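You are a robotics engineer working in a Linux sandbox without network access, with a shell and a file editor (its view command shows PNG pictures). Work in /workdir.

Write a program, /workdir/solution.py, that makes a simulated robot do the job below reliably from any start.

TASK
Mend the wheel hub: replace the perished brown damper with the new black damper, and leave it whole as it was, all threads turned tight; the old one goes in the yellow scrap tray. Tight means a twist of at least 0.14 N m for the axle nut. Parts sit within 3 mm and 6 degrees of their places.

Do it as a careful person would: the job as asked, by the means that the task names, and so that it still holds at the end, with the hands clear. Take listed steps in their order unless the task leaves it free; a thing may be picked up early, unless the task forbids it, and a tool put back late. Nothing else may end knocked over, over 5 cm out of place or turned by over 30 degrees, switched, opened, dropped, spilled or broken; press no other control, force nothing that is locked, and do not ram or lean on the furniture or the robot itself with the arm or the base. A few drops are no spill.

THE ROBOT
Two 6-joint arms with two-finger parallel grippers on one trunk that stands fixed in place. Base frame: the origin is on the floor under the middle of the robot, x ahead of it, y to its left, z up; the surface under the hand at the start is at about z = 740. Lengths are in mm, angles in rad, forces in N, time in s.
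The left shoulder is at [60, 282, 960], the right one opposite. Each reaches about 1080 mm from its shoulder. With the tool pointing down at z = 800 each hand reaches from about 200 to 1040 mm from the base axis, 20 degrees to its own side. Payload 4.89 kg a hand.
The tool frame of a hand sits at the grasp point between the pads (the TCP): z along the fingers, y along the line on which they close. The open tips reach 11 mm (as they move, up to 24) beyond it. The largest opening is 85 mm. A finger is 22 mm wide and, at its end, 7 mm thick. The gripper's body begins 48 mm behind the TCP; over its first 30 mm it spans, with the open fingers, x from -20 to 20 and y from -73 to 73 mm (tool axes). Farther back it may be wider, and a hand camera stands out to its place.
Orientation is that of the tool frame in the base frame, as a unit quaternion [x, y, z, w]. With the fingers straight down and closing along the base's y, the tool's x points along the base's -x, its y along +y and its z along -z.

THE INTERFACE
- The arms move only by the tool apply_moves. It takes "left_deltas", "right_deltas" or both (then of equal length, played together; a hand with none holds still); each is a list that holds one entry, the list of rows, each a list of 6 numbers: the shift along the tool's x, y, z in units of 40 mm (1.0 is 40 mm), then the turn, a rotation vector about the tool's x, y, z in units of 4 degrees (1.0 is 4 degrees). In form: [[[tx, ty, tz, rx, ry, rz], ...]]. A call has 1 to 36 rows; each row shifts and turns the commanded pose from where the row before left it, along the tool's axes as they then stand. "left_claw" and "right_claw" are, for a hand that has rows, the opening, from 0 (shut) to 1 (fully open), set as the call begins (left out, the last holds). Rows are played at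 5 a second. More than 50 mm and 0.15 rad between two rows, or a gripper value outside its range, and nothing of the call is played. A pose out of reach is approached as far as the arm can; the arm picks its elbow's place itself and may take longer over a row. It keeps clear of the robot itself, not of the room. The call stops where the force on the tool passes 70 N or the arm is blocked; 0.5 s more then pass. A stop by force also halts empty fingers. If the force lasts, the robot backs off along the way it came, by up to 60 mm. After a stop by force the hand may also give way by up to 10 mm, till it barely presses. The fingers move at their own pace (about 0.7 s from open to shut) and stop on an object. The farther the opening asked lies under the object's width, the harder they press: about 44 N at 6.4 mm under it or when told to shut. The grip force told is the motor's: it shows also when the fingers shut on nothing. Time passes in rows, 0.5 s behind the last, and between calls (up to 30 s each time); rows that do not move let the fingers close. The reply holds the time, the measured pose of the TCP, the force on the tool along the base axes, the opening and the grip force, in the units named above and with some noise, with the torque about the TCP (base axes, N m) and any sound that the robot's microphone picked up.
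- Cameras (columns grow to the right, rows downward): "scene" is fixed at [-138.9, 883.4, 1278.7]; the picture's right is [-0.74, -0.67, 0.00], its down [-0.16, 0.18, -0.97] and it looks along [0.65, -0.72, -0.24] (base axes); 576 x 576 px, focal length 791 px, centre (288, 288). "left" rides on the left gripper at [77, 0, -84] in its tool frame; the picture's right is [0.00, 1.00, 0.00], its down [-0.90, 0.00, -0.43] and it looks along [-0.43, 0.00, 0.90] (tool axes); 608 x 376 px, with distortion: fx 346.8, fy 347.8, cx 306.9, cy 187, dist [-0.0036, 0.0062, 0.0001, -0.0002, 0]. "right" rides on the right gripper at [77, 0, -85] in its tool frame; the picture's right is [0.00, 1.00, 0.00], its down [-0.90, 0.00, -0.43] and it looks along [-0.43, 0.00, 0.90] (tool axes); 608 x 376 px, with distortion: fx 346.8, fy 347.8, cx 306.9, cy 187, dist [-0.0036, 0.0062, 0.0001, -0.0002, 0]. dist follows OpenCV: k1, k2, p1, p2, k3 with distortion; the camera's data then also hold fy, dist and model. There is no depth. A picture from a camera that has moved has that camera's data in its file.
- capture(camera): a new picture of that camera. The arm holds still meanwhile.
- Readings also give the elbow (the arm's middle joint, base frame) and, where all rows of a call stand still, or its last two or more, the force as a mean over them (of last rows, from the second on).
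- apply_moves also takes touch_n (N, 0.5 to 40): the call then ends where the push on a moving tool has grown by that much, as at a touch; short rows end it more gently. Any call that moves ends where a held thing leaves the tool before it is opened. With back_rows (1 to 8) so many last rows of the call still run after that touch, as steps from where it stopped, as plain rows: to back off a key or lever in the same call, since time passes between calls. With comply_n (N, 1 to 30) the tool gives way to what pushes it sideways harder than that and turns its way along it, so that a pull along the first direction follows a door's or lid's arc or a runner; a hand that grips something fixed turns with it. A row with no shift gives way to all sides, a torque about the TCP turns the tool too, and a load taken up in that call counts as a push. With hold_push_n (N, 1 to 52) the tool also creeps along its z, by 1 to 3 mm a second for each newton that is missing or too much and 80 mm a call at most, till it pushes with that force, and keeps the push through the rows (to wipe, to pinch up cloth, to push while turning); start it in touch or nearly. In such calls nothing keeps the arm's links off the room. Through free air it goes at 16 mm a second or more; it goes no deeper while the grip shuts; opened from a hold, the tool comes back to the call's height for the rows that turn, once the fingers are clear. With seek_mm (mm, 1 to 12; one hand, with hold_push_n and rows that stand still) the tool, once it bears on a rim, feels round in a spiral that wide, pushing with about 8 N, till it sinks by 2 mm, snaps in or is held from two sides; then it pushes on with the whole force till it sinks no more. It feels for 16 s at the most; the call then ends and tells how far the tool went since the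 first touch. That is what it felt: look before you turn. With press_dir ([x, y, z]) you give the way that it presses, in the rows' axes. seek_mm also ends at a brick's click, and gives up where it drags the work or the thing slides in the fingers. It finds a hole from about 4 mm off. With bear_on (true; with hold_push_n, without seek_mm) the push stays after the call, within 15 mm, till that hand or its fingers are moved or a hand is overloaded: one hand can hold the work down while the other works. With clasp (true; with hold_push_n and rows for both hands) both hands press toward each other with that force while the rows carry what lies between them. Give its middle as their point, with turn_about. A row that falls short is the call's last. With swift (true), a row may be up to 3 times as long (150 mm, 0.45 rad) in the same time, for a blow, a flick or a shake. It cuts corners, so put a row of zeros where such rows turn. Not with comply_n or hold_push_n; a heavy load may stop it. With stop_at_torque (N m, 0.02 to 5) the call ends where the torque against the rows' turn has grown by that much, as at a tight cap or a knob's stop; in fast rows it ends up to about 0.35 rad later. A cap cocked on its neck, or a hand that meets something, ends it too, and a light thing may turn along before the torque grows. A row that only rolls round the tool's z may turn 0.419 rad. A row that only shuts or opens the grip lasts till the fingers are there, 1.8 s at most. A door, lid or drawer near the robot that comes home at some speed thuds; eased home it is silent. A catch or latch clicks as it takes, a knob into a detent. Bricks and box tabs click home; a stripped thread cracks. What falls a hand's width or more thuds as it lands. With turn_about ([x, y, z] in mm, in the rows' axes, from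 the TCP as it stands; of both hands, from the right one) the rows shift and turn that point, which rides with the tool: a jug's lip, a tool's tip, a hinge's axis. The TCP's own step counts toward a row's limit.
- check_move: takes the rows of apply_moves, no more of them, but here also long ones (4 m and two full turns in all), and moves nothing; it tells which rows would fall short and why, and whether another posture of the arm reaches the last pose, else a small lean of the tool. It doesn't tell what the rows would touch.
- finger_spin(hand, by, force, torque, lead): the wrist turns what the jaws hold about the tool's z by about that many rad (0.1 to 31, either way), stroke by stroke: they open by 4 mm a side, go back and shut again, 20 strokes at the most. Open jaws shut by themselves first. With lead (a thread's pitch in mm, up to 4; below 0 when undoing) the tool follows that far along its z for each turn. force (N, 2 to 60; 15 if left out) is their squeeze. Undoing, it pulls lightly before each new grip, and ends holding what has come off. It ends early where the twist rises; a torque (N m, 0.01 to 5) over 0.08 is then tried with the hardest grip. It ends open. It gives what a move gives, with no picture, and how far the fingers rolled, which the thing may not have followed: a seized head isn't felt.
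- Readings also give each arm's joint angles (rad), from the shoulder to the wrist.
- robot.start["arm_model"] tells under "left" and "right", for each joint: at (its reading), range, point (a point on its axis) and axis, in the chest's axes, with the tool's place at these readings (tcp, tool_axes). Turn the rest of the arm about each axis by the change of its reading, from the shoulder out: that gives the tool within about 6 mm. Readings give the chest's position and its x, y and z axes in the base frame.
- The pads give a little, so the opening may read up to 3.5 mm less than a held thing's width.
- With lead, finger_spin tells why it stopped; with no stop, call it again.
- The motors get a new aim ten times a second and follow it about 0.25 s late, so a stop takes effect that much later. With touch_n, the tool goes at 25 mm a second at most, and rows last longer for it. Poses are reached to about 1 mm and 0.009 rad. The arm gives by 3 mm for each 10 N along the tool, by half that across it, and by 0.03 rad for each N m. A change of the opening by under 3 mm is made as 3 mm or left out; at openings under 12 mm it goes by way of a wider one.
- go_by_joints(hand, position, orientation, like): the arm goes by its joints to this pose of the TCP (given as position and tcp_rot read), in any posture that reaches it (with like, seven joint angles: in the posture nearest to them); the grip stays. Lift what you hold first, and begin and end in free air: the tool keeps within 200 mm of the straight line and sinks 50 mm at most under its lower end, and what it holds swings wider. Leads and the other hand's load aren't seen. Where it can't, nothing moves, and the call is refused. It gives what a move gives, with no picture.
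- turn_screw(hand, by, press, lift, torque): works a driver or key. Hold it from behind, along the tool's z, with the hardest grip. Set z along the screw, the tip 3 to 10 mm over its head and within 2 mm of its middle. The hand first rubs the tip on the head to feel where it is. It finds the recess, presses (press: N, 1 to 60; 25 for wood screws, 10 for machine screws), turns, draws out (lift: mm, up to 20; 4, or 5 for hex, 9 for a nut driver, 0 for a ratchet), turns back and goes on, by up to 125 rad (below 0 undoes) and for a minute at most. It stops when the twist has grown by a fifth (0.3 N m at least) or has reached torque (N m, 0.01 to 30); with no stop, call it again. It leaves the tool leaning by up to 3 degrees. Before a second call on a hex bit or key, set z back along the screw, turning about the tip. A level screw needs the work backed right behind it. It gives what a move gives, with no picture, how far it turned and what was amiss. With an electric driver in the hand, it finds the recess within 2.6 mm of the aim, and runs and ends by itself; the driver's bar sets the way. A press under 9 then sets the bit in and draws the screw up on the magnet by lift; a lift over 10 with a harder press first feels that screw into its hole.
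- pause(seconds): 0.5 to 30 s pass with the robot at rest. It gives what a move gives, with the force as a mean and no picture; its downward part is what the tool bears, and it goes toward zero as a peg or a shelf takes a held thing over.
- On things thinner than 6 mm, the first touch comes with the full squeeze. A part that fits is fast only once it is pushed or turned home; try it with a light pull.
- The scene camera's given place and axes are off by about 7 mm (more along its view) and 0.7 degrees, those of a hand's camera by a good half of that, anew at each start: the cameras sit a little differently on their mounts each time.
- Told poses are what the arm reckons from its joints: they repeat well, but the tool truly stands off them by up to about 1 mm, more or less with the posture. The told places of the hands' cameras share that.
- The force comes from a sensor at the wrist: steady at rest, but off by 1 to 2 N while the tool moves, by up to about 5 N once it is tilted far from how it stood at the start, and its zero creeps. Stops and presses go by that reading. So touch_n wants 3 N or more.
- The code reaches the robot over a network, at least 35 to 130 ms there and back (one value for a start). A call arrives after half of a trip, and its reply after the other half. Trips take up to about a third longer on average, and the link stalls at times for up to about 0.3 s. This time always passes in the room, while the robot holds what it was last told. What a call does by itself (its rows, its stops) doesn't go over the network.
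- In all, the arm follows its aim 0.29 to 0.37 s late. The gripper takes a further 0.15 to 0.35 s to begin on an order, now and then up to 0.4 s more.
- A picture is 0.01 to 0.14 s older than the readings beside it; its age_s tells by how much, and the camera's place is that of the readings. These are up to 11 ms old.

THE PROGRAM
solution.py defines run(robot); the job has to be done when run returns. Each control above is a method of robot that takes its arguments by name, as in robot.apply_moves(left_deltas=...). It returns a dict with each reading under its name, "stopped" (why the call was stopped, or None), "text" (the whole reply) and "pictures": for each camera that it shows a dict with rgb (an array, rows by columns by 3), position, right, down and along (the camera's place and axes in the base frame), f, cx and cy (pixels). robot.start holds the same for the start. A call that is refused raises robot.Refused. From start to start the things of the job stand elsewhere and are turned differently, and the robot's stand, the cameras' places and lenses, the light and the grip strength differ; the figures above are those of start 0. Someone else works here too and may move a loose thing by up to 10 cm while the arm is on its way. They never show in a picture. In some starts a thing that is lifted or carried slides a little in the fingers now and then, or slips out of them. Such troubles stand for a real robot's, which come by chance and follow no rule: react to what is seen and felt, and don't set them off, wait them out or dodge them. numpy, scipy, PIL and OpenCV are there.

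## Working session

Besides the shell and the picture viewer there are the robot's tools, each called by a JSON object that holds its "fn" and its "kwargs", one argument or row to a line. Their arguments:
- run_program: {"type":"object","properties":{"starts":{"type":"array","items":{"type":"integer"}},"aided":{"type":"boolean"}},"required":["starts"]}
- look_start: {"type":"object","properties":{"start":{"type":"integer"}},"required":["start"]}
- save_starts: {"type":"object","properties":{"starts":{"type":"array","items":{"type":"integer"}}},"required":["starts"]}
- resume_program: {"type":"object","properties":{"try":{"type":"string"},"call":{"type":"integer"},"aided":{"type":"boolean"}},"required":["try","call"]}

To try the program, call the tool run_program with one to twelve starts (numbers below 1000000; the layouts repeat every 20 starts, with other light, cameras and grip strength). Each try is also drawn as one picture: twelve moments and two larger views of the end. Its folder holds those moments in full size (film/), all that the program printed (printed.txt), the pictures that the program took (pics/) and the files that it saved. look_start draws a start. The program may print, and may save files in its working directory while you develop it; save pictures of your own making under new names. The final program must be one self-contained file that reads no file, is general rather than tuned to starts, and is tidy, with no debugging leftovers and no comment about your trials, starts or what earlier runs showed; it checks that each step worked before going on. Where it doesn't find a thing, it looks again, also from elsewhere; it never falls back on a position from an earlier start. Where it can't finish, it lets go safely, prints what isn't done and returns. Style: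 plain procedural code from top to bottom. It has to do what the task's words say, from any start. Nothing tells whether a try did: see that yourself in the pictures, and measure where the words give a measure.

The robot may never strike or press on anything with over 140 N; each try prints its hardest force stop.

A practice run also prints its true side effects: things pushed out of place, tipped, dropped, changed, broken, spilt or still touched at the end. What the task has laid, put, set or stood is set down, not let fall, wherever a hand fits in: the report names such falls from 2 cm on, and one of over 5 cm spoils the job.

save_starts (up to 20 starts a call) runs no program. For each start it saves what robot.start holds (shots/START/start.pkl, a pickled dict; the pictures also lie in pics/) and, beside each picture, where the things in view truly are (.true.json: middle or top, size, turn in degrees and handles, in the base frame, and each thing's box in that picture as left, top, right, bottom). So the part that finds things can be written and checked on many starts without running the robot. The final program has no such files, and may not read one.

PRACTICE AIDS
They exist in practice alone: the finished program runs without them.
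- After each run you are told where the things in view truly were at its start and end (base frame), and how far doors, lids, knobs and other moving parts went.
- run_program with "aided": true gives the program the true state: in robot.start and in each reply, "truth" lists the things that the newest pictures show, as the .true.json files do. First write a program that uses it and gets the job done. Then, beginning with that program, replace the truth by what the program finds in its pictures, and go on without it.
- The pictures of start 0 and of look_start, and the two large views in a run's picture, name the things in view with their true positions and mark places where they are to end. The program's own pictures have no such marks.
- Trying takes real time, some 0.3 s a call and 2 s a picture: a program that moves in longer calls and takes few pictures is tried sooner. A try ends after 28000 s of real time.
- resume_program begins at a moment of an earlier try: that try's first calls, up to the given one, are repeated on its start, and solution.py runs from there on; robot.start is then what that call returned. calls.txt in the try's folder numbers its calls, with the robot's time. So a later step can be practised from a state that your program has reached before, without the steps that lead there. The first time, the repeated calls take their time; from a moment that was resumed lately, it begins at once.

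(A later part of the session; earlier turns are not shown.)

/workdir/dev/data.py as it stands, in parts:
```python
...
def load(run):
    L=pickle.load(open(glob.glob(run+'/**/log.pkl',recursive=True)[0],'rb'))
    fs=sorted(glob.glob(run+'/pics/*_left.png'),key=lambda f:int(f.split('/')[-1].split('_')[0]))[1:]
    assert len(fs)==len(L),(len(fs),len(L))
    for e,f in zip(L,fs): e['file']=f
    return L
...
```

```bash
cd /workdir/dev && python3 tk.py 026_start84 650 770 2500; python3 tk.py 026_start91 385 760 3500; python3 tk.py 026_start97 330 870 3500; grep -n "70 N\|passed 70\|force on the tool" ../runs/026_start91/log.txt ../runs/026_start86/log.txt | cut -c1-330
```

```text
== 026_start84 grip 22,169,763 y0 w30.1{21,169 z740 t0}; 
668#74 see 0.49 3,0,891 t0{-1,1 z896 t34}; grip 0,2,915 y0 w15.4!{0,7 z889 t90}; grip 0,2,915 y0 w41.6{0,8 z886 t90}; 
678#75 see 0.16 -2,0,891 t0
== 026_start91 
424#46 see 0.63 63,416,766 t180{62,416 z740 t180}; grip 64,416,773 y55 w23.1{63,415 z740 t180}; drop 120,359,778 y60 w35.7{115,342 z736 t122}; 
497#47 see 0.47 94,319,759 t90{108,320 z740 t180}; per 0.50 95,319,763 t90; aim> 97,343,780 y60 w35.7!; grip 97,343,782 y60 w26.9{105,321 z740 t179}; SLIP 75,347,963{196,586 z751 t100}; 
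624#70 see 0.00 -287,370,740 t0{257,600 z740 t90}; 
643#73 see 0.19 78,-1,847 t90; per 0.28 73,0,857 t89; 
683#83 see 0.09 44,-25,839 t90; 
694#85 see 0.28 20,-32,837 t90; per 0.33 20,-32,836 t91; 
713#88 see 0.06 35,-32,837 t90
== 026_start97 grip 4,-203,778 y63 w49.6{8,-193 z740 t0}; 
357#39 see 0.12 132,23,759 t90{119,-147 z740 t90}; per 0.36 136,14,767 t113; 
377#44 see 0.24 111,9,751 t90; per 0.40 108,17,752 t76; aim> 144,-6,818 y11 w62.1!; 
394#45 see 0.00 107,4,740 t0; 
482#63 see 0.21 0,-43,802 t0; per 0.37 -4,-33,802 t22; aim> 4,-48,842 y94 w62.1!; 
493#64 see 0.26 2,-33,810 t25; per 0.26 2,-32,809 t26; 
566#80 see 0.24 21,-28,829 t90; per 0.30 20,-32,837 t91; 
578#82 see 0.29 71,1,854 t180; per 0.30 70,1,852 t176; aim> 37,1,876 y1 w62.1!; 
599#83 see 0.31 73,3,854 t180; per 0.38 79,-1,863 t168; grip 73,18,853 y-90 w0.0; grip 73,18,853 y-90 w34.8; 
626#84 see 0.00 59,-10,748 t0; 
698#99 see 0.24 20,-32,837 t90; per 0.28 20,-32,836 t91; 
717#102 see 0.00 59,-31,748 t0; 
753#109 see 0.27 -262,409,759 t90; per 0.47 -265,411,759 t89; 
782#113 see 0.00 -277,-267,740 t0; 
854#127 see 0.23 0,-43,802 t0; per 0.31 5,-34,800 t21
../runs/026_start91/log.txt:91: 126.5 bring>unscrew>pulls_free>shift [nut] p[487.  305.2 927.4] y129 w18.9 g24 F[0.8, 0.1, 0.5] Mz0.03 T[487.0, 305.0] z901.0 y39 t0 stopped in row 3 (left hand): the force on the tool changed by as much as was asked; the commanded pose now lies on the row's line, as far along as the tool got
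../runs/026_start91/log.txt:128: 180.4 bring>put_down>lower>shift [washer] p[509.6 462.9 763.9] y-0 w30.0 g25 F[0.0, -0.4, 1.2] Mz0.02 T[509.0, 463.0] z741.0 y-90 t0 stopped in row 15 (left hand): the force on the tool changed by as much as was asked; the commanded pose now lies on the row's line, as far along as the tool got
../runs/026_start91/log.txt:148: 204.0 bring>put_down>lower>shift [spacer] p[442.2 525.2 766.8] y-0 w22.1 g25 F[0.2, -0.6, 0.8] Mz0.02 T[442.0, 525.0] z740.0 y-90 t0 stopped in row 16 (left hand): the force on the tool changed by as much as was asked; the commanded pose now lies on the row's line, as far along as the tool got
../runs/026_start91/log.txt:170: 229.9 bring>put_down>lower>shift [cover] p[521.5 532.9 764.4] y0 w42.0 g25 F[-0.5, -0.5, 0.8] Mz0.03 T[520.0, 533.0] z740.0 y-90 t0 stopped in row 15 (left hand): the force on the tool changed by as much as was asked; the commanded pose now lies on the row's line, as far along as the tool got
../runs/026_start91/log.txt:193: 258.0 bring>put_down>lower>shift [carrier] p[477.5 622.  796.5] y0 w42.0 g25 F[-0.2, -0.6, -4.3] Mz0.03 T[477.0, 622.0] z740.0 y-90 t0 stopped in row 18 (left hand): the force on the tool changed by as much as was asked; the commanded pose now lies on the row's line, as far along as the tool got
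../runs/026_start91/log.txt:241: 318.1 bring>put_in_tray>lower>shift [old damper] p[392.3  41.5 783.3] y80 w49.6 g24 F[-0.4, -0.3, 1.2] Mz0.01 T[394.0, 51.0] z744.0 y-100 t0 stopped in row 21 (left hand): the force on the tool changed by as much as was asked; the commanded pose now lies on the row's line, as far along as the too
../runs/026_start91/log.txt:273: 370.2 bring>put_down>lower>shift [new damper] p[620.2 647.6 775. ] y0 w49.6 g24 F[-0.7, 0.0, 2.4] Mz0.05 T[600.0, 648.0] z740.0 y0 t0 stopped in row 35 (left hand): the force on the tool changed by as much as was asked; the commanded pose now lies on the row's line, as far along as the tool got
../runs/026_start91/log.txt:328: 464.1 bring>put_down>carry>move>move [new damper] p[600.  654.8 868. ] y24 w23.1 g25 F[0.5, 0.0, 1.9] Mz0.01 T[584.0, 648.0] z829.0 y114 t121 the left wrist leant on something, up to 92 N; hardest press of base, trunk or arm so far: 115 N; stops so far: 12, the hardest at 70 N; stopped in row 4 (
../runs/026_start91/log.txt:329: 465.9 bring>put_down>lower>shift [new damper] p[600.8 655.8 864.6] y24 w23.1 g24 F[-0.2, 0.0, 2.0] Mz0.02 T[585.0, 649.0] z825.0 y114 t122 the left wrist leant on something, up to 76 N; hardest press of base, trunk or arm so far: 115 N; stops so far: 13, the hardest at 70 N; stopped in row 7 (lef
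../runs/026_start91/log.txt:330: 466.9 bring>put_down>carry>move>move [new damper] p[598.7 655.2 868.9] y24 w23.1 g25 F[0.3, -0.7, 1.6] Mz-0.08 T[583.0, 648.0] z830.0 y114 t121 the left wrist leant on something, up to 97 N; hardest press of base, trunk or arm so far: 115 N; stops so far: 14, the hardest at 70 N; stopped in row 2
../runs/026_start91/log.txt:331: 467.8 bring>put_down>carry>move>move [new damper] p[597.9 654.9 870.7] y23 w23.1 g25 F[0.6, -0.1, 1.8] Mz-0.03 T[582.0, 648.0] z832.0 y114 t120 the left wrist leant on something, up to 79 N; hardest press of base, trunk or arm so far: 115 N; stops so far: 15, the hardest at 70 N; stopped in row 2
../runs/026_start91/log.txt:332: 468.7 bring>put_down>carry>move>move [new damper] p[593.7 662.  873.6] y21 w23.1 g25 F[0.3, -0.2, 2.6] Mz-0.03 T[577.0, 656.0] z835.0 y112 t120 the left wrist leant on something, up to 73 N; hardest press of base, trunk or arm so far: 115 N; stops so far: 16, the hardest at 70 N; stopped in row 3
../runs/026_start91/log.txt:333: 469.7 bring>put_down>carry>move>move [new damper] p[591.7 667.6 873.3] y19 w23.1 g25 F[-0.3, -0.2, 2.1] Mz0.00 T[575.0, 662.0] z834.0 y110 t120 the left wrist leant on something, up to 71 N; hardest press of base, trunk or arm so far: 115 N; stops so far: 17, the hardest at 70 N; stopped in row 2
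../runs/026_start91/log.txt:334: 471.5 bring>put_down>lower>shift [new damper] p[591.7 667.9 871.4] y20 w23.1 g25 F[-0.5, -0.5, 2.2] Mz-0.05 T[575.0, 662.0] z833.0 y110 t120 the left wrist leant on something, up to 49 N; hardest press of base, trunk or arm so far: 115 N; stops so far: 18, the hardest at 70 N; stopped in row 7 (l
../runs/026_start91/log.txt:335: 472.4 bring>put_down>carry>move>move [new damper] p[591.4 667.8 872.7] y19 w23.1 g24 F[0.4, -0.8, 2.2] Mz-0.13 T[575.0, 662.0] z834.0 y110 t120 the left wrist leant on something, up to 64 N; hardest press of base, trunk or arm so far: 115 N; stops so far: 19, the hardest at 70 N; stopped in row 2
../runs/026_start91/log.txt:336: 473.3 bring>put_down>carry>move>move [new damper] p[588.9 667.1 877.3] y19 w23.1 g24 F[0.1, -0.7, 1.7] Mz-0.09 T[572.0, 661.0] z839.0 y110 t119 the left wrist leant on something, up to 71 N; hardest press of base, trunk or arm so far: 115 N; stops so far: 20, the hardest at 70 N; stopped in row 2
../runs/026_start91/log.txt:337: 475.2 bring>put_down>carry>move>move [new damper] p[612.  663.9 962.2] y60 w23.1 g25 F[-0.1, -0.8, 2.2] Mz-0.05 T[603.0, 649.0] z923.0 y150 t121 the left wrist leant on something, up to 31 N; hardest press of base, trunk or arm so far: 115 N; stops so far: 20, the hardest at 70 N
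../runs/026_start91/log.txt:338: 476.6 bring>put_down>carry>move>move [new damper] p[608.4 663.5 823.5] y60 w23.1 g25 F[-0.3, -1.0, 2.1] Mz-0.02 T[600.0, 649.0] z784.0 y150 t121 hardest press of base, trunk or arm so far: 115 N; stops so far: 20, the hardest at 70 N
../runs/026_start91/log.txt:339: 483.5 bring>put_down>lower>shift [new damper] p[608.4 663.7 778.3] y60 w23.1 g25 F[0.6, -0.6, 4.7] Mz-0.10 T[599.0, 649.0] z739.0 y150 t121 hardest press of base, trunk or arm so far: 115 N; stops so far: 20, the hardest at 70 N; stopped in row 32 (left hand): the force on the tool changed by as 
../runs/026_start91/log.txt:340: 485.0 bring>put_down>let_go>grip [new damper] p[608.5 663.7 778.3] y60 w35.7 g0 F[-0.1, -1.1, 3.4] Mz-0.05 T[603.0, 647.0] z736.0 y152 t122 hardest press of base, trunk or arm so far: 115 N; stops so far: 20, the hardest at 70 N
../runs/026_start91/log.txt:341: 486.1 bring>put_down>let_go>shift [new damper] p[608.5 663.9 818.6] y60 w35.7 g0 F[-0.1, -0.9, 2.3] Mz-0.04 T[596.0, 625.0] z740.0 y176 t180 hardest press of base, trunk or arm so far: 115 N; stops so far: 20, the hardest at 70 N
../runs/026_start91/log.txt:342: 487.6 bring>locate>look_closely>hover>travel>rise>shift [new damper] p[609.3 663.6 959.7] y60 w35.7 g0 F[-0.2, -0.7, 2.1] Mz-0.03 T[596.0, 625.0] z740.0 y176 t180 hardest press of base, trunk or arm so far: 115 N; stops so far: 20, the hardest at 70 N
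../runs/026_start91/log.txt:343: 492.2 bring>locate>look_closely>hover>travel>move>move [new damper] p[592.4 651.6 960.2] y-30 w62.4 g0 F[-0.2, 0.5, 0.3] Mz0.00 T[596.0, 625.0] z740.0 y176 t180 hardest press of base, trunk or arm so far: 115 N; stops so far: 20, the hardest at 70 N
../runs/026_start91/log.txt:344: 497.3 bring>locate>look_closely>hover>travel>move>move [new damper] p[591.5 652.4 849.1] y-30 w62.4 g0 F[-0.3, 0.2, 0.3] Mz0.01 T[596.0, 625.0] z740.0 y176 t180 hardest press of base, trunk or arm so far: 115 N; stops so far: 20, the hardest at 70 N
../runs/026_start91/log.txt:349: 499.7 bring>take>hover>travel>rise>shift [new damper] p[591.1 652.3 959.9] y-30 w62.4 g0 F[-0.2, 0.3, -0.1] Mz0.01 T[596.0, 625.0] z740.0 y176 t180 hardest press of base, trunk or arm so far: 115 N; stops so far: 20, the hardest at 70 N
../runs/026_start91/log.txt:350: 503.4 bring>take>hover>travel>move>move [new damper] p[573.7 676.6 959.9] y60 w35.7 g0 F[-0.2, -0.7, 1.1] Mz0.04 T[596.0, 625.0] z740.0 y176 t180 hardest press of base, trunk or arm so far: 115 N; stops so far: 20, the hardest at 70 N
../runs/026_start91/log.txt:351: 508.9 bring>take>hover>travel>move>move [new damper] p[573.4 677.2 838. ] y60 w35.7 g0 F[-0.2, -0.5, 1.5] Mz0.03 T[596.0, 625.0] z740.0 y176 t180 hardest press of base, trunk or arm so far: 115 N; stops so far: 20, the hardest at 70 N
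../runs/026_start91/log.txt:352: 512.6 bring>take>aim>move>move [new damper] p[585.2 647.4 780.6] y60 w35.7 g0 F[-0.6, -0.7, 2.3] Mz0.05 T[596.0, 625.0] z740.0 y176 t180 hardest press of base, trunk or arm so far: 115 N; stops so far: 20, the hardest at 70 N; stopped in row 4 (left hand): the force on the tool changed by as much
../runs/026_start91/log.txt:353: 513.4 bring>take>shift [new damper] p[585.1 647.6 781.4] y60 w35.7 g0 F[-0.6, -0.7, 0.9] Mz0.06 T[596.0, 625.0] z740.0 y176 t180 hardest press of base, trunk or arm so far: 115 N; stops so far: 20, the hardest at 70 N
../runs/026_start91/log.txt:354: 514.7 bring>take>grip [new damper] p[585.  647.7 782.7] y60 w26.9 g26 F[1.0, -1.0, 3.4] Mz0.07 T[593.0, 626.0] z740.0 y178 t179 hardest press of base, trunk or arm so far: 115 N; stops so far: 20, the hardest at 70 N
../runs/026_start91/log.txt:355: 516.0 bring>put_down>carry>move>move [new damper] p[578.2 665.6 816.7] y60 w26.0 g25 F[-0.7, -0.1, 0.1] Mz0.03 T[586.0, 644.0] z773.0 y176 t178 hardest press of base, trunk or arm so far: 115 N; stops so far: 20, the hardest at 70 N
../runs/026_start91/log.txt:356: 518.5 bring>put_down>carry>move>move [new damper] p[577.8 665.3 964.2] y60 w26.0 g24 F[0.2, -0.5, 0.3] Mz-0.02 T[586.0, 644.0] z920.0 y176 t178 hardest press of base, trunk or arm so far: 115 N; stops so far: 20, the hardest at 70 N
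../runs/026_start91/log.txt:357: 522.5 bring>put_down>carry>move>move [new damper] p[581.  647.8 964.4] y-0 w26.0 g25 F[-0.2, -0.4, -1.6] Mz0.01 T[607.0, 643.0] z907.0 y120 t109 hardest press of base, trunk or arm so far: 115 N; stops so far: 20, the hardest at 70 N
../runs/026_start91/log.txt:358: 524.0 bring>put_down>carry>move>move [new damper] p[580.8 648.7 823.7] y-0 w26.0 g25 F[-0.7, -0.6, -1.3] Mz0.02 T[607.0, 644.0] z766.0 y120 t109 hardest press of base, trunk or arm so far: 115 N; stops so far: 20, the hardest at 70 N
../runs/026_start91/log.txt:359: 529.0 bring>put_down>lower>shift [new damper] p[580.6 648.4 796.5] y-0 w25.6 g25 F[-0.1, -0.8, -1.4] Mz0.06 T[607.0, 644.0] z739.0 y120 t109 hardest press of base, trunk or arm so far: 115 N; stops so far: 20, the hardest at 70 N; stopped in row 22 (left hand): the force on the tool changed by as
../runs/026_start91/log.txt:360: 530.1 bring>put_down>carry>move>move [new damper] p[549.6 648.9 822. ] y0 w25.6 g24 F[-0.5, -1.0, -1.5] Mz0.07 T[576.0, 644.0] z764.0 y120 t109 hardest press of base, trunk or arm so far: 115 N; stops so far: 20, the hardest at 70 N
../runs/026_start91/log.txt:361: 532.4 bring>put_down>carry>move>move [new damper] p[550.2 648.2 963.5] y0 w25.6 g25 F[-1.2, -0.4, -2.2] Mz0.01 T[577.0, 644.0] z906.0 y120 t109 hardest press of base, trunk or arm so far: 115 N; stops so far: 20, the hardest at 70 N
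../runs/026_start91/log.txt:362: 533.7 bring>put_down>carry>move>move [new damper] p[562.8 651.5 963.6] y-24 w0.0 g20 F[-0.4, -0.8, -0.7] Mz0.06 T[684.0, 891.0] z751.0 y63 t100 heard: thud; hardest press of base, trunk or arm so far: 115 N; stops so far: 20, the hardest at 70 N; stopped in row 4 (left hand): the held thing left 
../runs/026_start91/log.txt:363: 535.1 bring>put_down>carry>still_held>grip [new damper] p[562.8 651.7 963.3] y-24 w34.9 g0 F[-0.8, -0.5, -0.5] Mz0.06 T[745.0, 905.0] z740.0 y-94 t90 hardest press of base, trunk or arm so far: 115 N; stops so far: 20, the hardest at 70 N
../runs/026_start91/log.txt:364: 536.4 bring>locate>search>overview>rise>shift [new damper] p[ 562.4  651.5 1060.3] y-24 w34.9 g0 F[-0.7, -0.7, -1.0] Mz0.05 T[745.0, 905.0] z740.0 y-94 t90 hardest press of base, trunk or arm so far: 115 N; stops so far: 20, the hardest at 70 N
../runs/026_start91/log.txt:365: 539.5 bring>locate>search>overview>move>move [new damper] p[ 588.2  651.5 1060.4] y0 w85.3 g0 F[-0.6, 0.1, 0.7] Mz0.02 T[745.0, 905.0] z740.0 y-94 t90 hardest press of base, trunk or arm so far: 115 N; stops so far: 20, the hardest at 70 N
../runs/026_start91/log.txt:368: 541.5 bring>locate>search>overview>move>move [new damper] p[ 477.6  754.7 1059.2] y0 w85.3 g0 F[-0.3, -0.1, 0.9] Mz0.01 T[745.0, 905.0] z740.0 y-94 t90 hardest press of base, trunk or arm so far: 115 N; stops so far: 20, the hardest at 70 N
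../runs/026_start91/log.txt:371: 544.0 bring>locate>search>overview>move>move [new damper] p[ 587.3  533.8 1059.8] y0 w85.3 g0 F[-0.7, 0.6, 0.5] Mz0.04 T[745.0, 905.0] z740.0 y-94 t90 hardest press of base, trunk or arm so far: 115 N; stops so far: 20, the hardest at 70 N
../runs/026_start91/log.txt:374: 545.7 bring>locate>search>overview>move>move [new damper] p[ 477.5  504.4 1060.8] y0 w85.3 g0 F[-0.4, 0.0, 1.0] Mz0.02 T[745.0, 905.0] z740.0 y-94 t90 hardest press of base, trunk or arm so far: 115 N; stops so far: 20, the hardest at 70 N
../runs/026_start91/log.txt:377: 549.8 bring>locate>search>overview>move>move [new damper] p[ 587.4  181.1 1059.6] y0 w85.3 g0 F[-0.6, 0.2, 0.7] Mz0.01 T[745.0, 905.0] z740.0 y-94 t90 hardest press of base, trunk or arm so far: 115 N; stops so far: 20, the hardest at 70 N
< truncated lines 72-335 >
... 917.5] y-60 w18.7 g25 F[0.1, -0.1, -0.1] Mz0.01 T[621.0, 120.0] z892.0 y30 t0 stops so far: 1, the hardest at 70 N
../runs/026_start86/log.txt:566: 806.8 bring>put_in_hub>carry>move [nut] p[620.2 121.8 917.6] y-60 w31.2 g0 F[0.0, 0.0, 0.3] Mz0.01 T[622.0, 122.0] z841.0 y33 t0 stops so far: 1, the hardest at 70 N
../runs/026_start86/log.txt:567: 807.7 bring>put_in_hub>carry>still_held>grip [nut] p[620.2 121.8 917.6] y-60 w31.2 g0 F[0.2, -0.2, 0.3] Mz0.00 T[622.0, 122.0] z841.0 y33 t0 stops so far: 1, the hardest at 70 N
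../runs/026_start86/log.txt:568: 809.1 bring>locate>search>overview>rise>shift [nut] p[ 619.9  121.6 1060. ] y-60 w31.2 g0 F[0.3, 0.0, 0.3] Mz0.01 T[622.0, 122.0] z841.0 y33 t0 stops so far: 1, the hardest at 70 N
../runs/026_start86/log.txt:569: 811.8 bring>locate>search>overview>move>move [nut] p[ 650.2  121.2 1060.3] y0 w85.3 g0 F[-0.8, 0.1, 1.0] Mz0.02 T[622.0, 122.0] z841.0 y33 t0 stops so far: 1, the hardest at 70 N
../runs/026_start86/log.txt:572: 815.0 bring>locate>search>overview>move>move [nut] p[ 651.7  183.  1059.5] y-0 w85.3 g0 F[0.1, -0.1, 0.3] Mz0.03 T[622.0, 122.0] z841.0 y33 t0 stops so far: 1, the hardest at 70 N
../runs/026_start86/log.txt:575: 818.8 bring>locate>look_closely>hover>travel>move>move [nut] p[621.1 122.9 959.3] y-58 w30.7 g0 F[0.5, 0.3, 0.5] Mz0.02 T[622.0, 122.0] z841.0 y33 t0 stops so far: 1, the hardest at 70 N
../runs/026_start86/log.txt:576: 820.4 bring>locate>look_closely>hover>travel>move>move [nut] p[621.1 122.6 936.1] y-58 w30.7 g0 F[-0.1, 0.3, 1.2] Mz0.02 T[622.0, 122.0] z841.0 y33 t0 stops so far: 1, the hardest at 70 N
../runs/026_start86/log.txt:580: 821.7 bring>take>hover>travel>rise>shift [nut] p[621.3 122.6 960.6] y-58 w30.7 g0 F[0.3, 0.3, 0.2] Mz0.01 T[622.0, 122.0] z841.0 y33 t0 stops so far: 1, the hardest at 70 N
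../runs/026_start86/log.txt:581: 825.6 bring>take>hover>travel>move>move [nut] p[621.6 122.5 960.4] y63 w30.7 g0 F[-0.2, 0.3, 0.4] Mz0.02 T[622.0, 122.0] z841.0 y33 t0 stops so far: 1, the hardest at 70 N
../runs/026_start86/log.txt:582: 827.2 bring>take>hover>travel>move>move [nut] p[621.3 122.4 936.2] y63 w30.7 g0 F[-0.4, 0.3, 1.0] Mz0.02 T[622.0, 122.0] z841.0 y33 t0 stops so far: 1, the hardest at 70 N
../runs/026_start86/log.txt:583: 830.6 bring>take>aim>move>move [nut] p[621.6 122.9 866.4] y63 w30.7 g0 F[-0.4, 0.2, 0.3] Mz0.02 T[622.0, 122.0] z841.0 y33 t0 stops so far: 1, the hardest at 70 N
../runs/026_start86/log.txt:586: 832.0 bring>take>grip [nut] p[621.5 122.9 866.5] y63 w19.2 g25 F[-0.5, 0.2, 0.7] Mz0.02 T[621.0, 122.0] z841.0 y33 t0 stops so far: 1, the hardest at 70 N
../runs/026_start86/log.txt:587: 833.7 bring>put_in_hub>carry>move>move [nut] p[622.1 123.  952.1] y63 w19.2 g25 F[0.2, 0.2, 0.7] Mz0.00 T[622.0, 123.0] z926.0 y33 t0 stops so far: 1, the hardest at 70 N
../runs/026_start86/log.txt:588: 834.9 bring>put_in_hub>carry>move>move [nut] p[636.9  55.2 951.9] y63 w19.2 g25 F[-0.5, 0.4, 0.9] Mz0.01 T[636.0, 55.0] z926.0 y33 t0 stops so far: 1, the hardest at 70 N
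../runs/026_start86/log.txt:592: 836.3 bring>put_in_hub>aim>move>move [nut] p[637.1  55.4 941. ] y63 w19.2 g24 F[0.1, 0.3, 1.1] Mz0.02 T[637.0, 55.0] z915.0 y33 t0 stops so far: 1, the hardest at 70 N
../runs/026_start86/log.txt:593: 838.6 bring>put_in_hub>lower>shift [nut] p[637.3  55.4 928.1] y63 w19.2 g25 F[0.3, 0.3, 2.0] Mz-0.01 T[637.0, 55.0] z902.0 y33 t0 stops so far: 1, the hardest at 70 N; stopped in row 7 (left hand): the force on the tool changed by as much as was asked; the commanded pose now lies on the row's lin
../runs/026_start86/log.txt:594: 839.9 bring>put_in_hub>let_go>grip [nut] p[637.3  55.4 928.1] y63 w31.2 g0 F[0.2, 0.4, 1.6] Mz0.02 T[637.0, 55.0] z902.0 y33 t0 stops so far: 1, the hardest at 70 N
../runs/026_start86/log.txt:595: 840.9 bring>put_in_hub>let_go>shift [nut] p[637.7  55.4 967.4] y63 w31.2 g0 F[0.0, 0.5, 0.0] Mz0.01 T[637.0, 55.0] z902.0 y33 t0 stops so far: 1, the hardest at 70 N
../runs/026_start86/log.txt:596: 843.2 bring>locate>look_closely>hover>travel>move>move [nut] p[636.5  55.9 960.3] y3 w31.2 g0 F[-0.4, 0.6, 1.1] Mz0.01 T[637.0, 55.0] z902.0 y33 t0 stops so far: 1, the hardest at 70 N
../runs/026_start86/log.txt:599: 844.2 tighten>start_thread>grip_nut>roll [] p[636.6  55.9 960.8] y3 w31.2 g0 F[-0.1, 0.8, 1.0] Mz0.02 T[637.0, 55.0] z902.0 y33 t0 stops so far: 1, the hardest at 70 N
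../runs/026_start86/log.txt:600: 845.3 tighten>start_thread>grip_nut>aim>move>move [] p[636.5  55.8 928.4] y4 w31.2 g0 F[-0.6, 0.4, 1.5] Mz0.01 T[637.0, 55.0] z902.0 y33 t0 stops so far: 1, the hardest at 70 N
../runs/026_start86/log.txt:601: 846.8 tighten>start_thread>grip_nut>grip [] p[637.   55.1 928.5] y4 w18.7 g25 F[0.2, -2.4, 1.4] Mz0.01 T[637.0, 55.0] z902.0 y33 t0 stops so far: 1, the hardest at 70 N
../runs/026_start86/log.txt:602: 850.4 tighten>start_thread>roll [] p[637.   55.5 926.9] y124 w19.2 g25 F[0.6, -2.7, 2.5] Mz0.01 T[637.0, 55.0] z902.0 y93 t0 stops so far: 1, the hardest at 70 N
../runs/026_start86/log.txt:603: 857.1 tighten>start_thread>roll [] p[636.7  54.9 926. ] y-116 w18.7 g25 F[0.5, -2.2, 3.1] Mz0.02 T[637.0, 55.0] z901.0 y-146 t0 stops so far: 1, the hardest at 70 N
../runs/026_start86/log.txt:604: 857.9 tighten>start_thread>pulls_free>shift [] p[636.7  54.9 926. ] y-116 w18.7 g25 F[0.4, -2.3, 3.2] Mz0.02 T[637.0, 55.0] z901.0 y-146 t0 stops so far: 1, the hardest at 70 N
../runs/026_start86/log.txt:605: 859.3 tighten>start_thread>pulls_free>shift [] p[636.7  54.9 926. ] y-116 w18.7 g25 F[0.2, 0.1, 1.3] Mz0.01 T[637.0, 55.0] z901.0 y-146 t0 stops so far: 1, the hardest at 70 N; stopped in row 3 (left hand): the force on the tool changed by as much as was asked; the commanded pose now lies on the 
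../runs/026_start86/log.txt:606: 860.6 tighten>grip_nut>grip [] p[636.7  55.8 926.1] y-116 w30.4 g0 F[-0.6, 0.8, 0.9] Mz0.01 T[637.0, 55.0] z901.0 y-146 t0 stops so far: 1, the hardest at 70 N
../runs/026_start86/log.txt:607: 863.5 tighten>grip_nut>roll [] p[636.9  55.6 926.2] y124 w30.4 g0 F[-0.3, 0.8, 1.0] Mz0.00 T[637.0, 55.0] z901.0 y-146 t0 stops so far: 1, the hardest at 70 N
../runs/026_start86/log.txt:608: 864.4 tighten>grip_nut>aim>move>move [] p[636.4  55.5 927.4] y124 w30.4 g0 F[-0.3, 1.0, 0.1] Mz0.02 T[637.0, 55.0] z901.0 y-146 t0 stops so far: 1, the hardest at 70 N
../runs/026_start86/log.txt:609: 865.6 tighten>grip_nut>grip [] p[636.7  55.6 927.5] y124 w18.7 g24 F[0.9, 2.1, 0.9] Mz0.02 T[637.0, 55.0] z901.0 y-146 t0 stops so far: 1, the hardest at 70 N
../runs/026_start86/log.txt:610: 869.1 tighten>roll [] p[636.5  55.1 926.4] y-177 w18.7 g25 F[2.6, -1.8, 1.2] Mz0.03 T[637.0, 55.0] z900.0 y-86 t0 stops so far: 1, the hardest at 70 N
../runs/026_start86/log.txt:611: 870.3 tighten>grip_nut>grip [] p[635.9  56.3 927.6] y-176 w30.4 g0 F[0.1, 0.3, 0.8] Mz0.02 T[637.0, 55.0] z900.0 y-87 t0 stops so far: 1, the hardest at 70 N
../runs/026_start86/log.txt:612: 873.8 tighten>grip_nut>roll [] p[636.6  55.8 927.7] y124 w30.4 g0 F[-0.4, 0.9, 0.9] Mz0.02 T[637.0, 55.0] z900.0 y-87 t0 stops so far: 1, the hardest at 70 N
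../runs/026_start86/log.txt:613: 874.6 tighten>grip_nut>aim>move>move [] p[636.4  55.9 926.6] y124 w30.4 g0 F[-0.3, 0.8, 1.0] Mz0.02 T[637.0, 55.0] z900.0 y-87 t0 stops so far: 1, the hardest at 70 N
../runs/026_start86/log.txt:614: 875.9 tighten>grip_nut>grip [] p[636.4  55.9 926.5] y124 w18.7 g25 F[-0.5, 0.6, 0.9] Mz0.02 T[637.0, 55.0] z900.0 y-87 t0 stops so far: 1, the hardest at 70 N
../runs/026_start86/log.txt:615: 879.6 tighten>roll [] p[636.1  54.9 925.7] y-177 w18.7 g24 F[0.1, -3.3, 0.5] Mz0.03 T[637.0, 55.0] z899.0 y-27 t0 stops so far: 1, the hardest at 70 N
../runs/026_start86/log.txt:616: 880.8 tighten>grip_nut>grip [] p[636.6  56.5 926.4] y-176 w30.4 g0 F[-0.3, 0.5, 0.8] Mz0.02 T[637.0, 55.0] z899.0 y-27 t0 stops so far: 1, the hardest at 70 N
../runs/026_start86/log.txt:617: 884.3 tighten>grip_nut>roll [] p[636.5  55.7 927. ] y124 w30.4 g0 F[0.1, 0.0, 0.8] Mz0.01 T[637.0, 55.0] z899.0 y-27 t0 stops so far: 1, the hardest at 70 N
../runs/026_start86/log.txt:618: 885.1 tighten>grip_nut>aim>move>move [] p[637.2  56.  925.7] y124 w30.4 g0 F[-0.2, 0.5, 0.9] Mz0.02 T[637.0, 55.0] z899.0 y-27 t0 stops so far: 1, the hardest at 70 N
../runs/026_start86/log.txt:619: 886.4 tighten>grip_nut>grip [] p[636.7  55.6 925.7] y124 w18.7 g25 F[-1.8, -0.9, 1.0] Mz0.02 T[637.0, 55.0] z899.0 y-26 t0 stops so far: 1, the hardest at 70 N
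../runs/026_start86/log.txt:620: 889.8 tighten>roll [] p[636.3  55.  924.7] y-177 w18.7 g24 F[-1.2, -2.6, 0.9] Mz0.04 T[637.0, 55.0] z898.0 y34 t0 stops so far: 1, the hardest at 70 N
../runs/026_start86/log.txt:621: 891.1 tighten>grip_nut>grip [] p[636.9  56.3 925.3] y-176 w30.4 g0 F[-0.3, 0.7, 0.8] Mz0.02 T[637.0, 55.0] z898.0 y34 t0 stops so far: 1, the hardest at 70 N
../runs/026_start86/log.txt:622: 894.5 tighten>grip_nut>roll [] p[636.8  56.4 925.1] y124 w30.4 g0 F[-0.3, 0.5, 1.2] Mz0.01 T[637.0, 55.0] z898.0 y34 t0 stops so far: 1, the hardest at 70 N
../runs/026_start86/log.txt:623: 895.4 tighten>grip_nut>aim>move>move [] p[636.2  56.2 925.3] y123 w30.4 g0 F[-0.2, 0.7, 0.7] Mz0.01 T[637.0, 55.0] z898.0 y34 t0 stops so far: 1, the hardest at 70 N
../runs/026_start86/log.txt:624: 896.6 tighten>grip_nut>grip [] p[636.8  55.  925.6] y123 w18.7 g25 F[2.2, 1.5, 1.1] Mz0.02 T[637.0, 55.0] z898.0 y34 t0 stops so far: 1, the hardest at 70 N
../runs/026_start86/log.txt:625: 900.1 tighten>roll [] p[636.9  55.4 924.5] y-177 w18.7 g25 F[2.3, -2.1, 1.1] Mz0.04 T[637.0, 55.0] z897.0 y93 t0 stops so far: 1, the hardest at 70 N
../runs/026_start86/log.txt:626: 901.3 tighten>grip_nut>grip [] p[636.1  55.7 925.3] y-176 w30.4 g0 F[-0.3, 0.5, 1.0] Mz0.02 T[637.0, 55.0] z897.0 y93 t0 stops so far: 1, the hardest at 70 N
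../runs/026_start86/log.txt:627: 904.8 tighten>grip_nut>roll [] p[636.4  55.9 924.8] y124 w30.4 g0 F[-0.2, 0.4, 0.5] Mz0.02 T[637.0, 55.0] z897.0 y93 t0 stops so far: 1, the hardest at 70 N
../runs/026_start86/log.txt:628: 905.7 tighten>grip_nut>aim>move>move [] p[636.4  55.9 923.6] y124 w30.4 g0 F[-0.4, 0.8, 1.0] Mz0.02 T[637.0, 55.0] z897.0 y93 t0 stops so far: 1, the hardest at 70 N
../runs/026_start86/log.txt:629: 907.1 tighten>grip_nut>grip [] p[636.5  55.9 923.7] y124 w18.7 g24 F[-0.1, 0.9, 1.2] Mz0.02 T[637.0, 55.0] z897.0 y93 t0 stops so far: 1, the hardest at 70 N
../runs/026_start86/log.txt:630: 910.6 tighten>roll [] p[636.2  55.1 922.6] y-177 w18.7 g24 F[-0.1, -2.4, 0.9] Mz0.03 T[637.0, 55.0] z896.0 y153 t0 stops so far: 1, the hardest at 70 N
../runs/026_start86/log.txt:631: 911.9 tighten>grip_nut>grip [] p[637.2  55.5 923.9] y-176 w30.4 g0 F[-0.3, 0.4, 0.1] Mz0.01 T[637.0, 55.0] z896.0 y153 t0 stops so far: 1, the hardest at 70 N
../runs/026_start86/log.txt:632: 915.3 tighten>grip_nut>roll [] p[637.3  55.5 924. ] y124 w30.4 g0 F[-0.3, 0.2, 0.7] Mz0.01 T[637.0, 55.0] z896.0 y153 t0 stops so far: 1, the hardest at 70 N
../runs/026_start86/log.txt:633: 916.2 tighten>grip_nut>aim>move>move [] p[635.8  56.2 922.1] y124 w30.4 g0 F[-0.5, 0.6, 0.6] Mz0.01 T[637.0, 55.0] z896.0 y153 t0 stops so far: 1, the hardest at 70 N
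../runs/026_start86/log.txt:634: 917.0 tighten>grip_nut>aim>move>move [] p[637.   56.3 923.1] y124 w30.4 g0 F[0.1, 1.0, 0.3] Mz0.02 T[637.0, 55.0] z896.0 y153 t0 stops so far: 1, the hardest at 70 N
../runs/026_start86/log.txt:635: 918.5 tighten>grip_nut>grip [] p[636.8  55.7 922.6] y124 w18.7 g25 F[-0.8, 0.2, 0.8] Mz0.01 T[637.0, 55.0] z896.0 y154 t0 stops so far: 1, the hardest at 70 N
../runs/026_start86/log.txt:636: 920.9 tighten>roll [] p[637.7  54.5 921.9] y-56 w18.7 g25 F[2.1, -2.3, 0.4] Mz0.04 T[637.0, 55.0] z896.0 y-26 t0 stops so far: 1, the hardest at 70 N
../runs/026_start86/log.txt:637: 922.2 tighten>grip_nut>grip [] p[637.1  55.7 923. ] y-56 w30.4 g0 F[-0.3, 0.5, 0.6] Mz0.01 T[637.0, 55.0] z896.0 y-26 t0 stops so far: 1, the hardest at 70 N
../runs/026_start86/log.txt:638: 923.4 tighten>grip_nut>roll [] p[637.2  55.7 922.9] y4 w30.4 g0 F[-0.1, 0.8, 0.3] Mz0.01 T[637.0, 55.0] z896.0 y-26 t0 stops so far: 1, the hardest at 70 N
../runs/026_start86/log.txt:639: 924.3 tighten>grip_nut>aim>move>move [] p[636.6  56.4 922. ] y4 w30.4 g0 F[-0.2, 0.6, 0.8] Mz0.02 T[637.0, 55.0] z896.0 y-26 t0 stops so far: 1, the hardest at 70 N
../runs/026_start86/log.txt:640: 925.7 tighten>grip_nut>grip [] p[636.7  55.2 922.1] y4 w18.7 g25 F[0.9, -3.5, 0.6] Mz0.02 T[637.0, 55.0] z896.0 y-26 t0 stops so far: 1, the hardest at 70 N
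../runs/026_start86/log.txt:641: 952.0 tighten [] p[637.7  54.7 921.6] y-29 w29.6 g0 F[0.0, 0.7, 0.7] Mz0.00 T[637.0, 55.0] z895.0 y60 t0 stops so far: 1, the hardest at 70 N; fingers rolled: 4.433; strokes: 4; stopped: the twist at the wrist rose to the torque asked for
../runs/026_start86/log.txt:642: 953.1 tighten>shift [] p[637.5  54.8 951.5] y-29 w29.6 g0 F[-0.4, 0.8, 0.2] Mz0.01 T[637.0, 55.0] z895.0 y60 t0 stops so far: 1, the hardest at 70 N
../runs/026_start86/log.txt:643: 954.0 tighten>twist_borne>locate>look_closely>hover>travel>rise>shift [nut] p[637.1  55.1 959.9] y-29 w29.6 g0 F[0.5, 0.6, -0.1] Mz0.01 T[637.0, 55.0] z895.0 y60 t0 stops so far: 1, the hardest at 70 N
../runs/026_start86/log.txt:644: 955.6 tighten>twist_borne>locate>look_closely>hover>travel>move>move [nut] p[637.1  55.6 959.9] y4 w29.1 g0 F[-0.1, 0.4, 0.7] Mz0.01 T[637.0, 55.0] z895.0 y60 t0 stops so far: 1, the hardest at 70 N
../runs/026_start86/log.txt:647: 956.9 tighten>twist_borne>grip_nut>roll [] p[637.   55.5 959.9] y-30 w29.6 g0 F[0.2, 0.4, 0.4] Mz0.02 T[637.0, 55.0] z895.0 y60 t0 stops so far: 1, the hardest at 70 N
../runs/026_start86/log.txt:648: 957.9 tighten>twist_borne>grip_nut>aim>move>move [] p[636.8  56.3 921. ] y-30 w29.1 g0 F[0.1, 0.6, 0.5] Mz0.02 T[637.0, 55.0] z895.0 y60 t0 stops so far: 1, the hardest at 70 N
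../runs/026_start86/log.txt:649: 959.2 tighten>twist_borne>grip_nut>grip [] p[636.6  55.8 920.9] y-30 w19.2 g25 F[-1.3, -2.0, 1.0] Mz0.05 T[637.0, 55.0] z895.0 y60 t0 stops so far: 1, the hardest at 70 N
../runs/026_start86/log.txt:650: 960.0 tighten>twist_borne>roll [] p[636.6  55.8 920.9] y-31 w19.2 g24 F[-0.4, 0.0, 1.0] Mz0.23 T[637.0, 55.0] z895.0 y60 t0 stops so far: 1, the hardest at 70 N
../runs/026_start86/log.txt:651: 960.9 tighten>twist_borne>roll [] p[636.6  55.8 920.9] y-32 w19.2 g25 F[0.6, 0.2, 1.1] Mz0.23 T[637.0, 55.0] z895.0 y60 t0 stops so far: 1, the hardest at 70 N
../runs/026_start86/log.txt:652: 961.8 tighten>twist_borne>roll [] p[636.6  55.8 920.9] y-33 w19.2 g25 F[0.8, 0.9, 0.8] Mz0.29 T[637.0, 55.0] z895.0 y59 t0 stops so far: 1, the hardest at 70 N
../runs/026_start86/log.txt:653: 963.2 tighten>twist_borne>grip [] p[636.6  55.8 920.9] y-33 w31.7 g0 F[0.2, 0.8, 1.1] Mz0.02 T[637.0, 55.0] z895.0 y59 t0 stops so far: 1, the hardest at 70 N
../runs/026_start86/log.txt:655: 964.9 stand_clear>rise>shift [] p[ 636.7   56.1 1059.2] y-33 w31.7 g0 F[0.4, 0.3, 0.1] Mz0.01 T[637.0, 55.0] z895.0 y59 t0 stops so far: 1, the hardest at 70 N
```

```bash
cd /workdir/dev && cat lg.py | head -20 && python3 lg.py 026_start97 335 440 'PIC|sightings|seen_at' | cut -c1-170 | head -50; grep -m1 -n "hardest at 70" ../runs/026_start86/log.txt | cut -c1-330; cat t_s2.py | head -40
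```

```text
import sys,re
# lg.py run t0 t1 [regex] : compact log
d,t0,t1=sys.argv[1],float(sys.argv[2]),float(sys.argv[3]); rx=sys.argv[4] if len(sys.argv)>4 else '.'
for l in open('/workdir/runs/%s/log.txt'%d):
    try: t=float(l.split()[0])
    except: continue
    if t0<=t<=t1 and re.search(rx,l):
        l=re.sub(r'stopped in row (\d+) \(left hand\): ',r'!\1 ',l).replace('the force on the tool changed by as','touch#').split('#')[0]
        l=l.replace('bring>','').replace('locate>','').replace('trial>','').replace('.0,',',').replace('.0]',']').replace('.0 ',' ').replace(', ',',')
        l=re.sub(r' \[[a-z ]*\]','',l); print(re.sub(r' +',' ',l).strip()[:190])
340.4 PIC 36 search>overview new damper
340.4 sightings new damper [[604,156,752],[620,355,759]] (1.3s)
343.1 PIC 37 search>overview new damper
343.1 seen_at new damper 0.47 [591.7 152.3 751.8] y11.3 t90 T[606,156] z740 y-169 t90 (0.5s)
349 PIC 38 search>overview new damper
349 seen_at new damper 0.23 [622.3 339.1 759.3] y64.3 t90 T[606,156] z740 y-169 t90 (0.3s)
357.3 PIC 39 look_closely new damper
357.3 seen_at new damper 0.12 [618.9 327.5 759.3] y-66.9 t90 T[606,156] z740 y-169 t90 (0.5s)
357.3 seen_at cover 0.03 [615.8 322.5 740. ] y-0 t0 T[520,519] z740 y-89 t0 (0.0s)
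362.1 PIC 40 free_spot>overview new damper
364.7 PIC 41 free_spot>overview new damper
367.3 PIC 42 free_spot>overview new damper
369.1 PIC 43 free_spot>overview new damper
377.3 PIC 44 look_closely new damper
377.3 seen_at new damper 0.24 [597.7 313.3 751.8] y-0.1 t90 T[606,156] z740 y-169 t90 (0.8s)
377.3 seen_at cover 0.06 [611.9 326.9 740. ] y0 t0 T[520,519] z740 y-89 t0 (0.0s)
394.9 PIC 45 look_closely new damper
394.9 seen_at new damper 0.00 [593.7 308.2 740. ] y1.7 t0 T[606,156] z740 y-169 t90 (0.2s)
394.9 seen_at cover 0.03 [598. 313.1 740. ] y0.6 t0 T[520,519] z740 y-89 t0 (0.0s)
399.1 PIC 46 search>overview new damper
399.1 sightings new damper [[487,266,815]] (6.5s)
407.3 PIC 47 search>overview new damper
407.3 seen_at new damper 0.21 [485. 272.5 810.6] y-89.8 t25 T[606,156] z740 y-169 t90 (0.8s)
409.7 PIC 48 search>overview new damper
409.7 sightings new damper [[486,267,815]] (6.4s)
417.6 PIC 49 search>overview new damper
417.6 seen_at new damper 0.21 [484.9 272.6 810.6] y-89.2 t25 T[606,156] z740 y-169 t90 (0.8s)
420.8 PIC 50 search>overview new damper
420.8 sightings new damper (0.7s)
424.5 PIC 51 search>overview new damper
424.5 sightings new damper (0.6s)
427 PIC 52 search>overview new damper
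427 sightings new damper (1.7s)
431.4 PIC 53 search>overview new damper
431.4 sightings new damper (0.6s)
435.9 PIC 54 search>overview new damper
435.9 sightings new damper [[219,678,753]] (2.1s)
267: 354.2 bring>put_down>carry>move>move [new damper] p[494.5 111.8 791.4] y30 w49.1 g23 F[0.4, -1.2, 0.3] Mz-0.14 T[485.0, 104.0] z773.0 y-179 t74 stops so far: 1, the hardest at 70 N; stopped in row 1 (left hand): the force on the tool passed its limit at 70 N (the readings are from after the stop); the commanded pose is now 
exec(open('/workdir/dev/off.py').read())
import inspect
from multiprocessing import Pool
src=open('/workdir/dev/src/50_find.py').read(); a=src.index('def sightings'); exec(src[a:src.index('def search')].replace('likely.append(place)','likely.append(np.r_[place,score,tilt_of(pose[1])])').replace('[:3]',''))
def job(d):
    out=[]; cnt={}
    for i,e in enumerate(load(d)):
        n=e['name']; first=e['tag'].startswith('trial>overview')
        if not first and not ('search>overview' in e['tag'] and n in e['fallen']): continue
        cnt[n]=cnt.get(n,0)+1
        if not first and (cnt[n]%int(sys.argv[2]) or cnt[n]>40): continue
        pic=setup(e); missing.clear(); missing.add(n); fallen.clear(); fallen.add(n); t=T(e,n); t0=time.time(); S=sightings(pic,n,0); h=known['hub'][0]
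        tr=[s for s in S if t and apart(s,t['centre'])<12]; fa=[s for s in S if not(t and apart(s,t['centre'])<12)]
        vis=t and shows(pic,'seen',np.array(t['centre'])+np.array([[0,0,0],[15,15,0],[-15,-15,0],[15,-15,0],[-15,15,0]])).min()>.9
        out.append(('%s#%d %s'%(d[-2:],i,n[:3]),'t%d'%t['tilt'] if vis else '-',tr[0][3] if tr else 0,tr[0][4] if tr else 0,fa[0][3] if fa else 0,(fa[0][:3]-h).round().astype(int).tolist()+[int(fa[0][4])] if fa else '',time.time()-t0))
    return out
if __name__=='__main__':
    cv2.setNumThreads(1); R=sum(Pool(2).map(job,sorted(glob.glob('/workdir/runs/%s_*'%sys.argv[1]))),[])
    for r in R:
        if (r[1]!='-' and r[2]<.5) or r[4]>.36: print('%s %s T%.2f t%.0f F%.2f %s'%r[:6])
    print(len(R),'time',np.mean([r[6] for r in R]).round(1),max(r[6] for r in R))
```

```bash
cd /workdir/dev && python3 lg.py 026_start97 343 349 | cut -c1-230; echo; python3 lg.py 026_start97 349 900 'sightings.*60[0-9],15|CHECK' | cut -c1-130 | head -8; echo; python3 tk.py 026_start86 280 430 1500;  python3 lg.py 026_start86 345 358 | cut -c1-170
```

```text
343.1 search>overview>move>move p[ 586.1 95. 1059.9] y0 w85.3 g0 F[-0.3,0.3,-0.7] Mz0.02 T[606,156] z740 y-169 t90
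343.1 PIC 37 search>overview new damper
343.1 seen_at new damper 0.47 [591.7 152.3 751.8] y11.3 t90 T[606,156] z740 y-169 t90 (0.5s)
345.8 look_closely>hover>travel>move>move p[646.3 157.9 970.2] y10 w62.1 g0 F[0.4,0.4,-2.2] Mz0.03 T[606,156] z740 y-169 t90 the left wrist leant on something,up to 75 N; stops so far: 1; !5
346.8 search>overview>rise>shift p[643.6 157.1 976.1] y10 w62.1 g0 F[0.5,1,-1.2] Mz0.08 T[606,156] z740 y-169 t90 the left wrist leant on something,up to 61 N; hardest press of base,trunk or
349 search>overview>move>move p[ 586.8 415.1 1058.4] y-0 w85.3 g0 F[-0.4,-0.3,-0.1] Mz-0.03 T[606,156] z740 y-169 t90 the left wrist leant on something,up to 28 N; hardest press of base,trun
349 PIC 38 search>overview new damper
349 seen_at new damper 0.23 [622.3 339.1 759.3] y64.3 t90 T[606,156] z740 y-169 t90 (0.3s)


== 026_start86 
282#32 see 0.67 -62,-217,740 t0{-62,-217 z740 t0}; grip -70,-221,779 y27 w49.7{-62,-216 z740 t0}; 
307#36 see 0.66 -30,-201,766 t180{-30,-201 z740 t180}; 
320#38 see 0.62 -30,-201,766 t180; grip -34,-203,764 y20 w49.7; LIMIT bring>put_down>carry>move>move{-151,48 z773 t74}; drop -159,42,760 y60 w61.9{-168,27 z740 t90}; 
375#39 see 0.47 -176,17,751 t90; grip -168,28,762 y55 w48.1{-168,28 z740 t90}; drop -158,37,773 y30 w61.6{-161,36 z740 t0}; 
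407#40 see 0.68 -162,36,740 t0; grip -168,32,779 y30 w49.7{-162,36 z740 t0}
346.5 put_down>carry>move>move p[481.3 95.2 942.8] y30 w49.7 g24 F[0.4,-1.5,-0.1] Mz-0.14 T[471,88] z925 y-168 t73
348 put_down>carry>move>move p[480.7 94.5 799.9] y30 w49.1 g24 F[0,-1,-0.6] Mz-0.07 T[471,87] z781 y-179 t73
352.3 put_down>lower>shift p[480.5 95. 775.5] y30 w49.1 g24 F[-1.6,0,2.8] Mz-0.01 T[471,87] z757 y-179 t74 !19 touch
353.4 put_down>carry>move>move p[488.4 111.6 789.4] y28 w48.9 g22 F[-53.7,-0.7,-15.1] Mz-1.89 T[479,104] z770 y176 t73
354.2 put_down>carry>move>move p[494.5 111.8 791.4] y30 w49.1 g23 F[0.4,-1.2,0.3] Mz-0.14 T[485,104] z773 y-179 t74 stops so far: 1,the hardest at 70 N; !1 the force on t
356.1 put_down>carry>move>move p[477.7 98.3 940.3] y60 w49.1 g23 F[0.6,-0.9,-0.5] Mz-0.11 T[473,87] z921 y-151 t74 stops so far: 1,the hardest at 70 N
357.6 put_down>carry>move>move p[476.4 98.4 801.3] y60 w49.1 g24 F[1.3,-1,0.2] Mz-0.16 T[472,87] z782 y-148 t73 stops so far: 1,the hardest at 70 N
```

```bash
cd /workdir/dev && python3 - <<'E'
import pickle
L=pickle.load(open('/workdir/runs/026_start88/log.pkl','rb')); last=None
for i,e in enumerate(L):
    for t in e['truth'] or []:
        if t['name']=='leaflet' and t['centre'][1]>0 and t['centre']!=last:
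            last=t['centre']; print(i,e['t'],e['tag'],e['p'].round(),t['centre'],t.get('size'))
E
grep -c "leant" ../runs/026_start88/log.txt; grep -l "leant" ../runs/02[2-6]*/log.txt
```

```text
0 5.0 find_hub>overview  [ 600.  160. 1229.] [662.0, 325.0, 873.0] [420.0, 193.0, 265.0]
82 767.2 bring>locate>look_closely new damper [523. 449. 849.] [704.0, 312.0, 873.0] [420.0, 193.0, 265.0]
0
../runs/026_start91/log.txt
../runs/026_start97/log.txt
```

```bash
cd /workdir/dev && python3 tk.py 026_start88 690 800 1500; python3 lg.py 026_start88 745 768 | cut -c1-150; python3 - <<'E'
import pickle
L=pickle.load(open('/workdir/runs/026_start88/log.pkl','rb'))
print([(i,e['t']) for i,e in enumerate(L) if any(t['name']=='leaflet' and t['centre'][1]>0 for t in e['truth'] or []) and 70<i<84])
E
```

```text
== 026_start88 grip -75,-371,773 y-52 w49.7{-82,-361 z740 t90}; drop 74,238,768 y30 w62.0{93,249 z740 t0}; 
767#82 see 0.69 92,246,740 t0; grip 85,243,779 y26 w49.7{93,248 z740 t0}; drop -1,-45,840 y90 w62.4{0,-36 z802 t0}; 
790#85 see 0.64 0,-37,802 t0; 
796#86 see 0.68 -13,318,740 t0{-14,320 z740 t0}
745.2 put_down>carry>move>move p[483.5 477.6 950.4] y-30 w49.7 g26 F[1.6,0.3,-0.6] Mz-0.14 T[502,467] z923 y149 t1
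747.5 put_down>carry>move>move p[511.3 441. 950.7] y30 w49.7 g27 F[3,-2.3,1.1] Mz0.38 T[530,453] z923 y-150 t1
749.1 put_down>carry>move>move p[510. 441.5 809. ] y30 w49.7 g26 F[3.4,-2,1.9] Mz0.37 T[529,452] z781 y-154 t3
755.9 put_down>lower>shift p[510.9 442.2 768. ] y30 w49.7 g26 F[3.6,-1.9,1.9] Mz0.38 T[530,453] z740 y-154 t2 !31 touch
757.2 put_down>let_go>grip p[511.1 442. 768.2] y30 w62 g0 F[4.4,-3.7,2] Mz0.39 T[530,453] z740 y-154 t0
758.3 put_down>let_go>shift p[511.3 442. 807.6] y30 w62.4 g0 F[3.4,-2.7,0.8] Mz0.42 T[530,453] z740 y-154 t0
759.9 look_closely>hover>travel>rise>shift p[511. 442.2 959.8] y30 w62.4 g0 F[3.6,-2.6,1.8] Mz0.43 T[530,453] z740 y-154 t0
762 look_closely>hover>travel>move>move p[522.8 448.5 960.9] y30 w62.4 g0 F[1.1,-0.7,-0.7] Mz0.00 T[530,453] z740 y-154 t0
767.2 look_closely>hover>travel>move>move p[523.4 448.7 848.6] y30 w62.4 g0 F[2,-0.2,0.1] Mz0.02 T[530,453] z740 y-154 t0
767.2 PIC 82 look_closely new damper
767.2 seen_at new damper 0.69 [529.3 450.4 740. ] y-153.8 t0 T[530,453] z740 y-154 t0 (0.9s)
767.2 seen_at cover 0.12 [533.9 444. 740. ] y0.2 t0 T[471,432] z740 y0 t0 (0.0s)
[(79, 669.9), (80, 672.3), (82, 767.2), (83, 772.8)]
```

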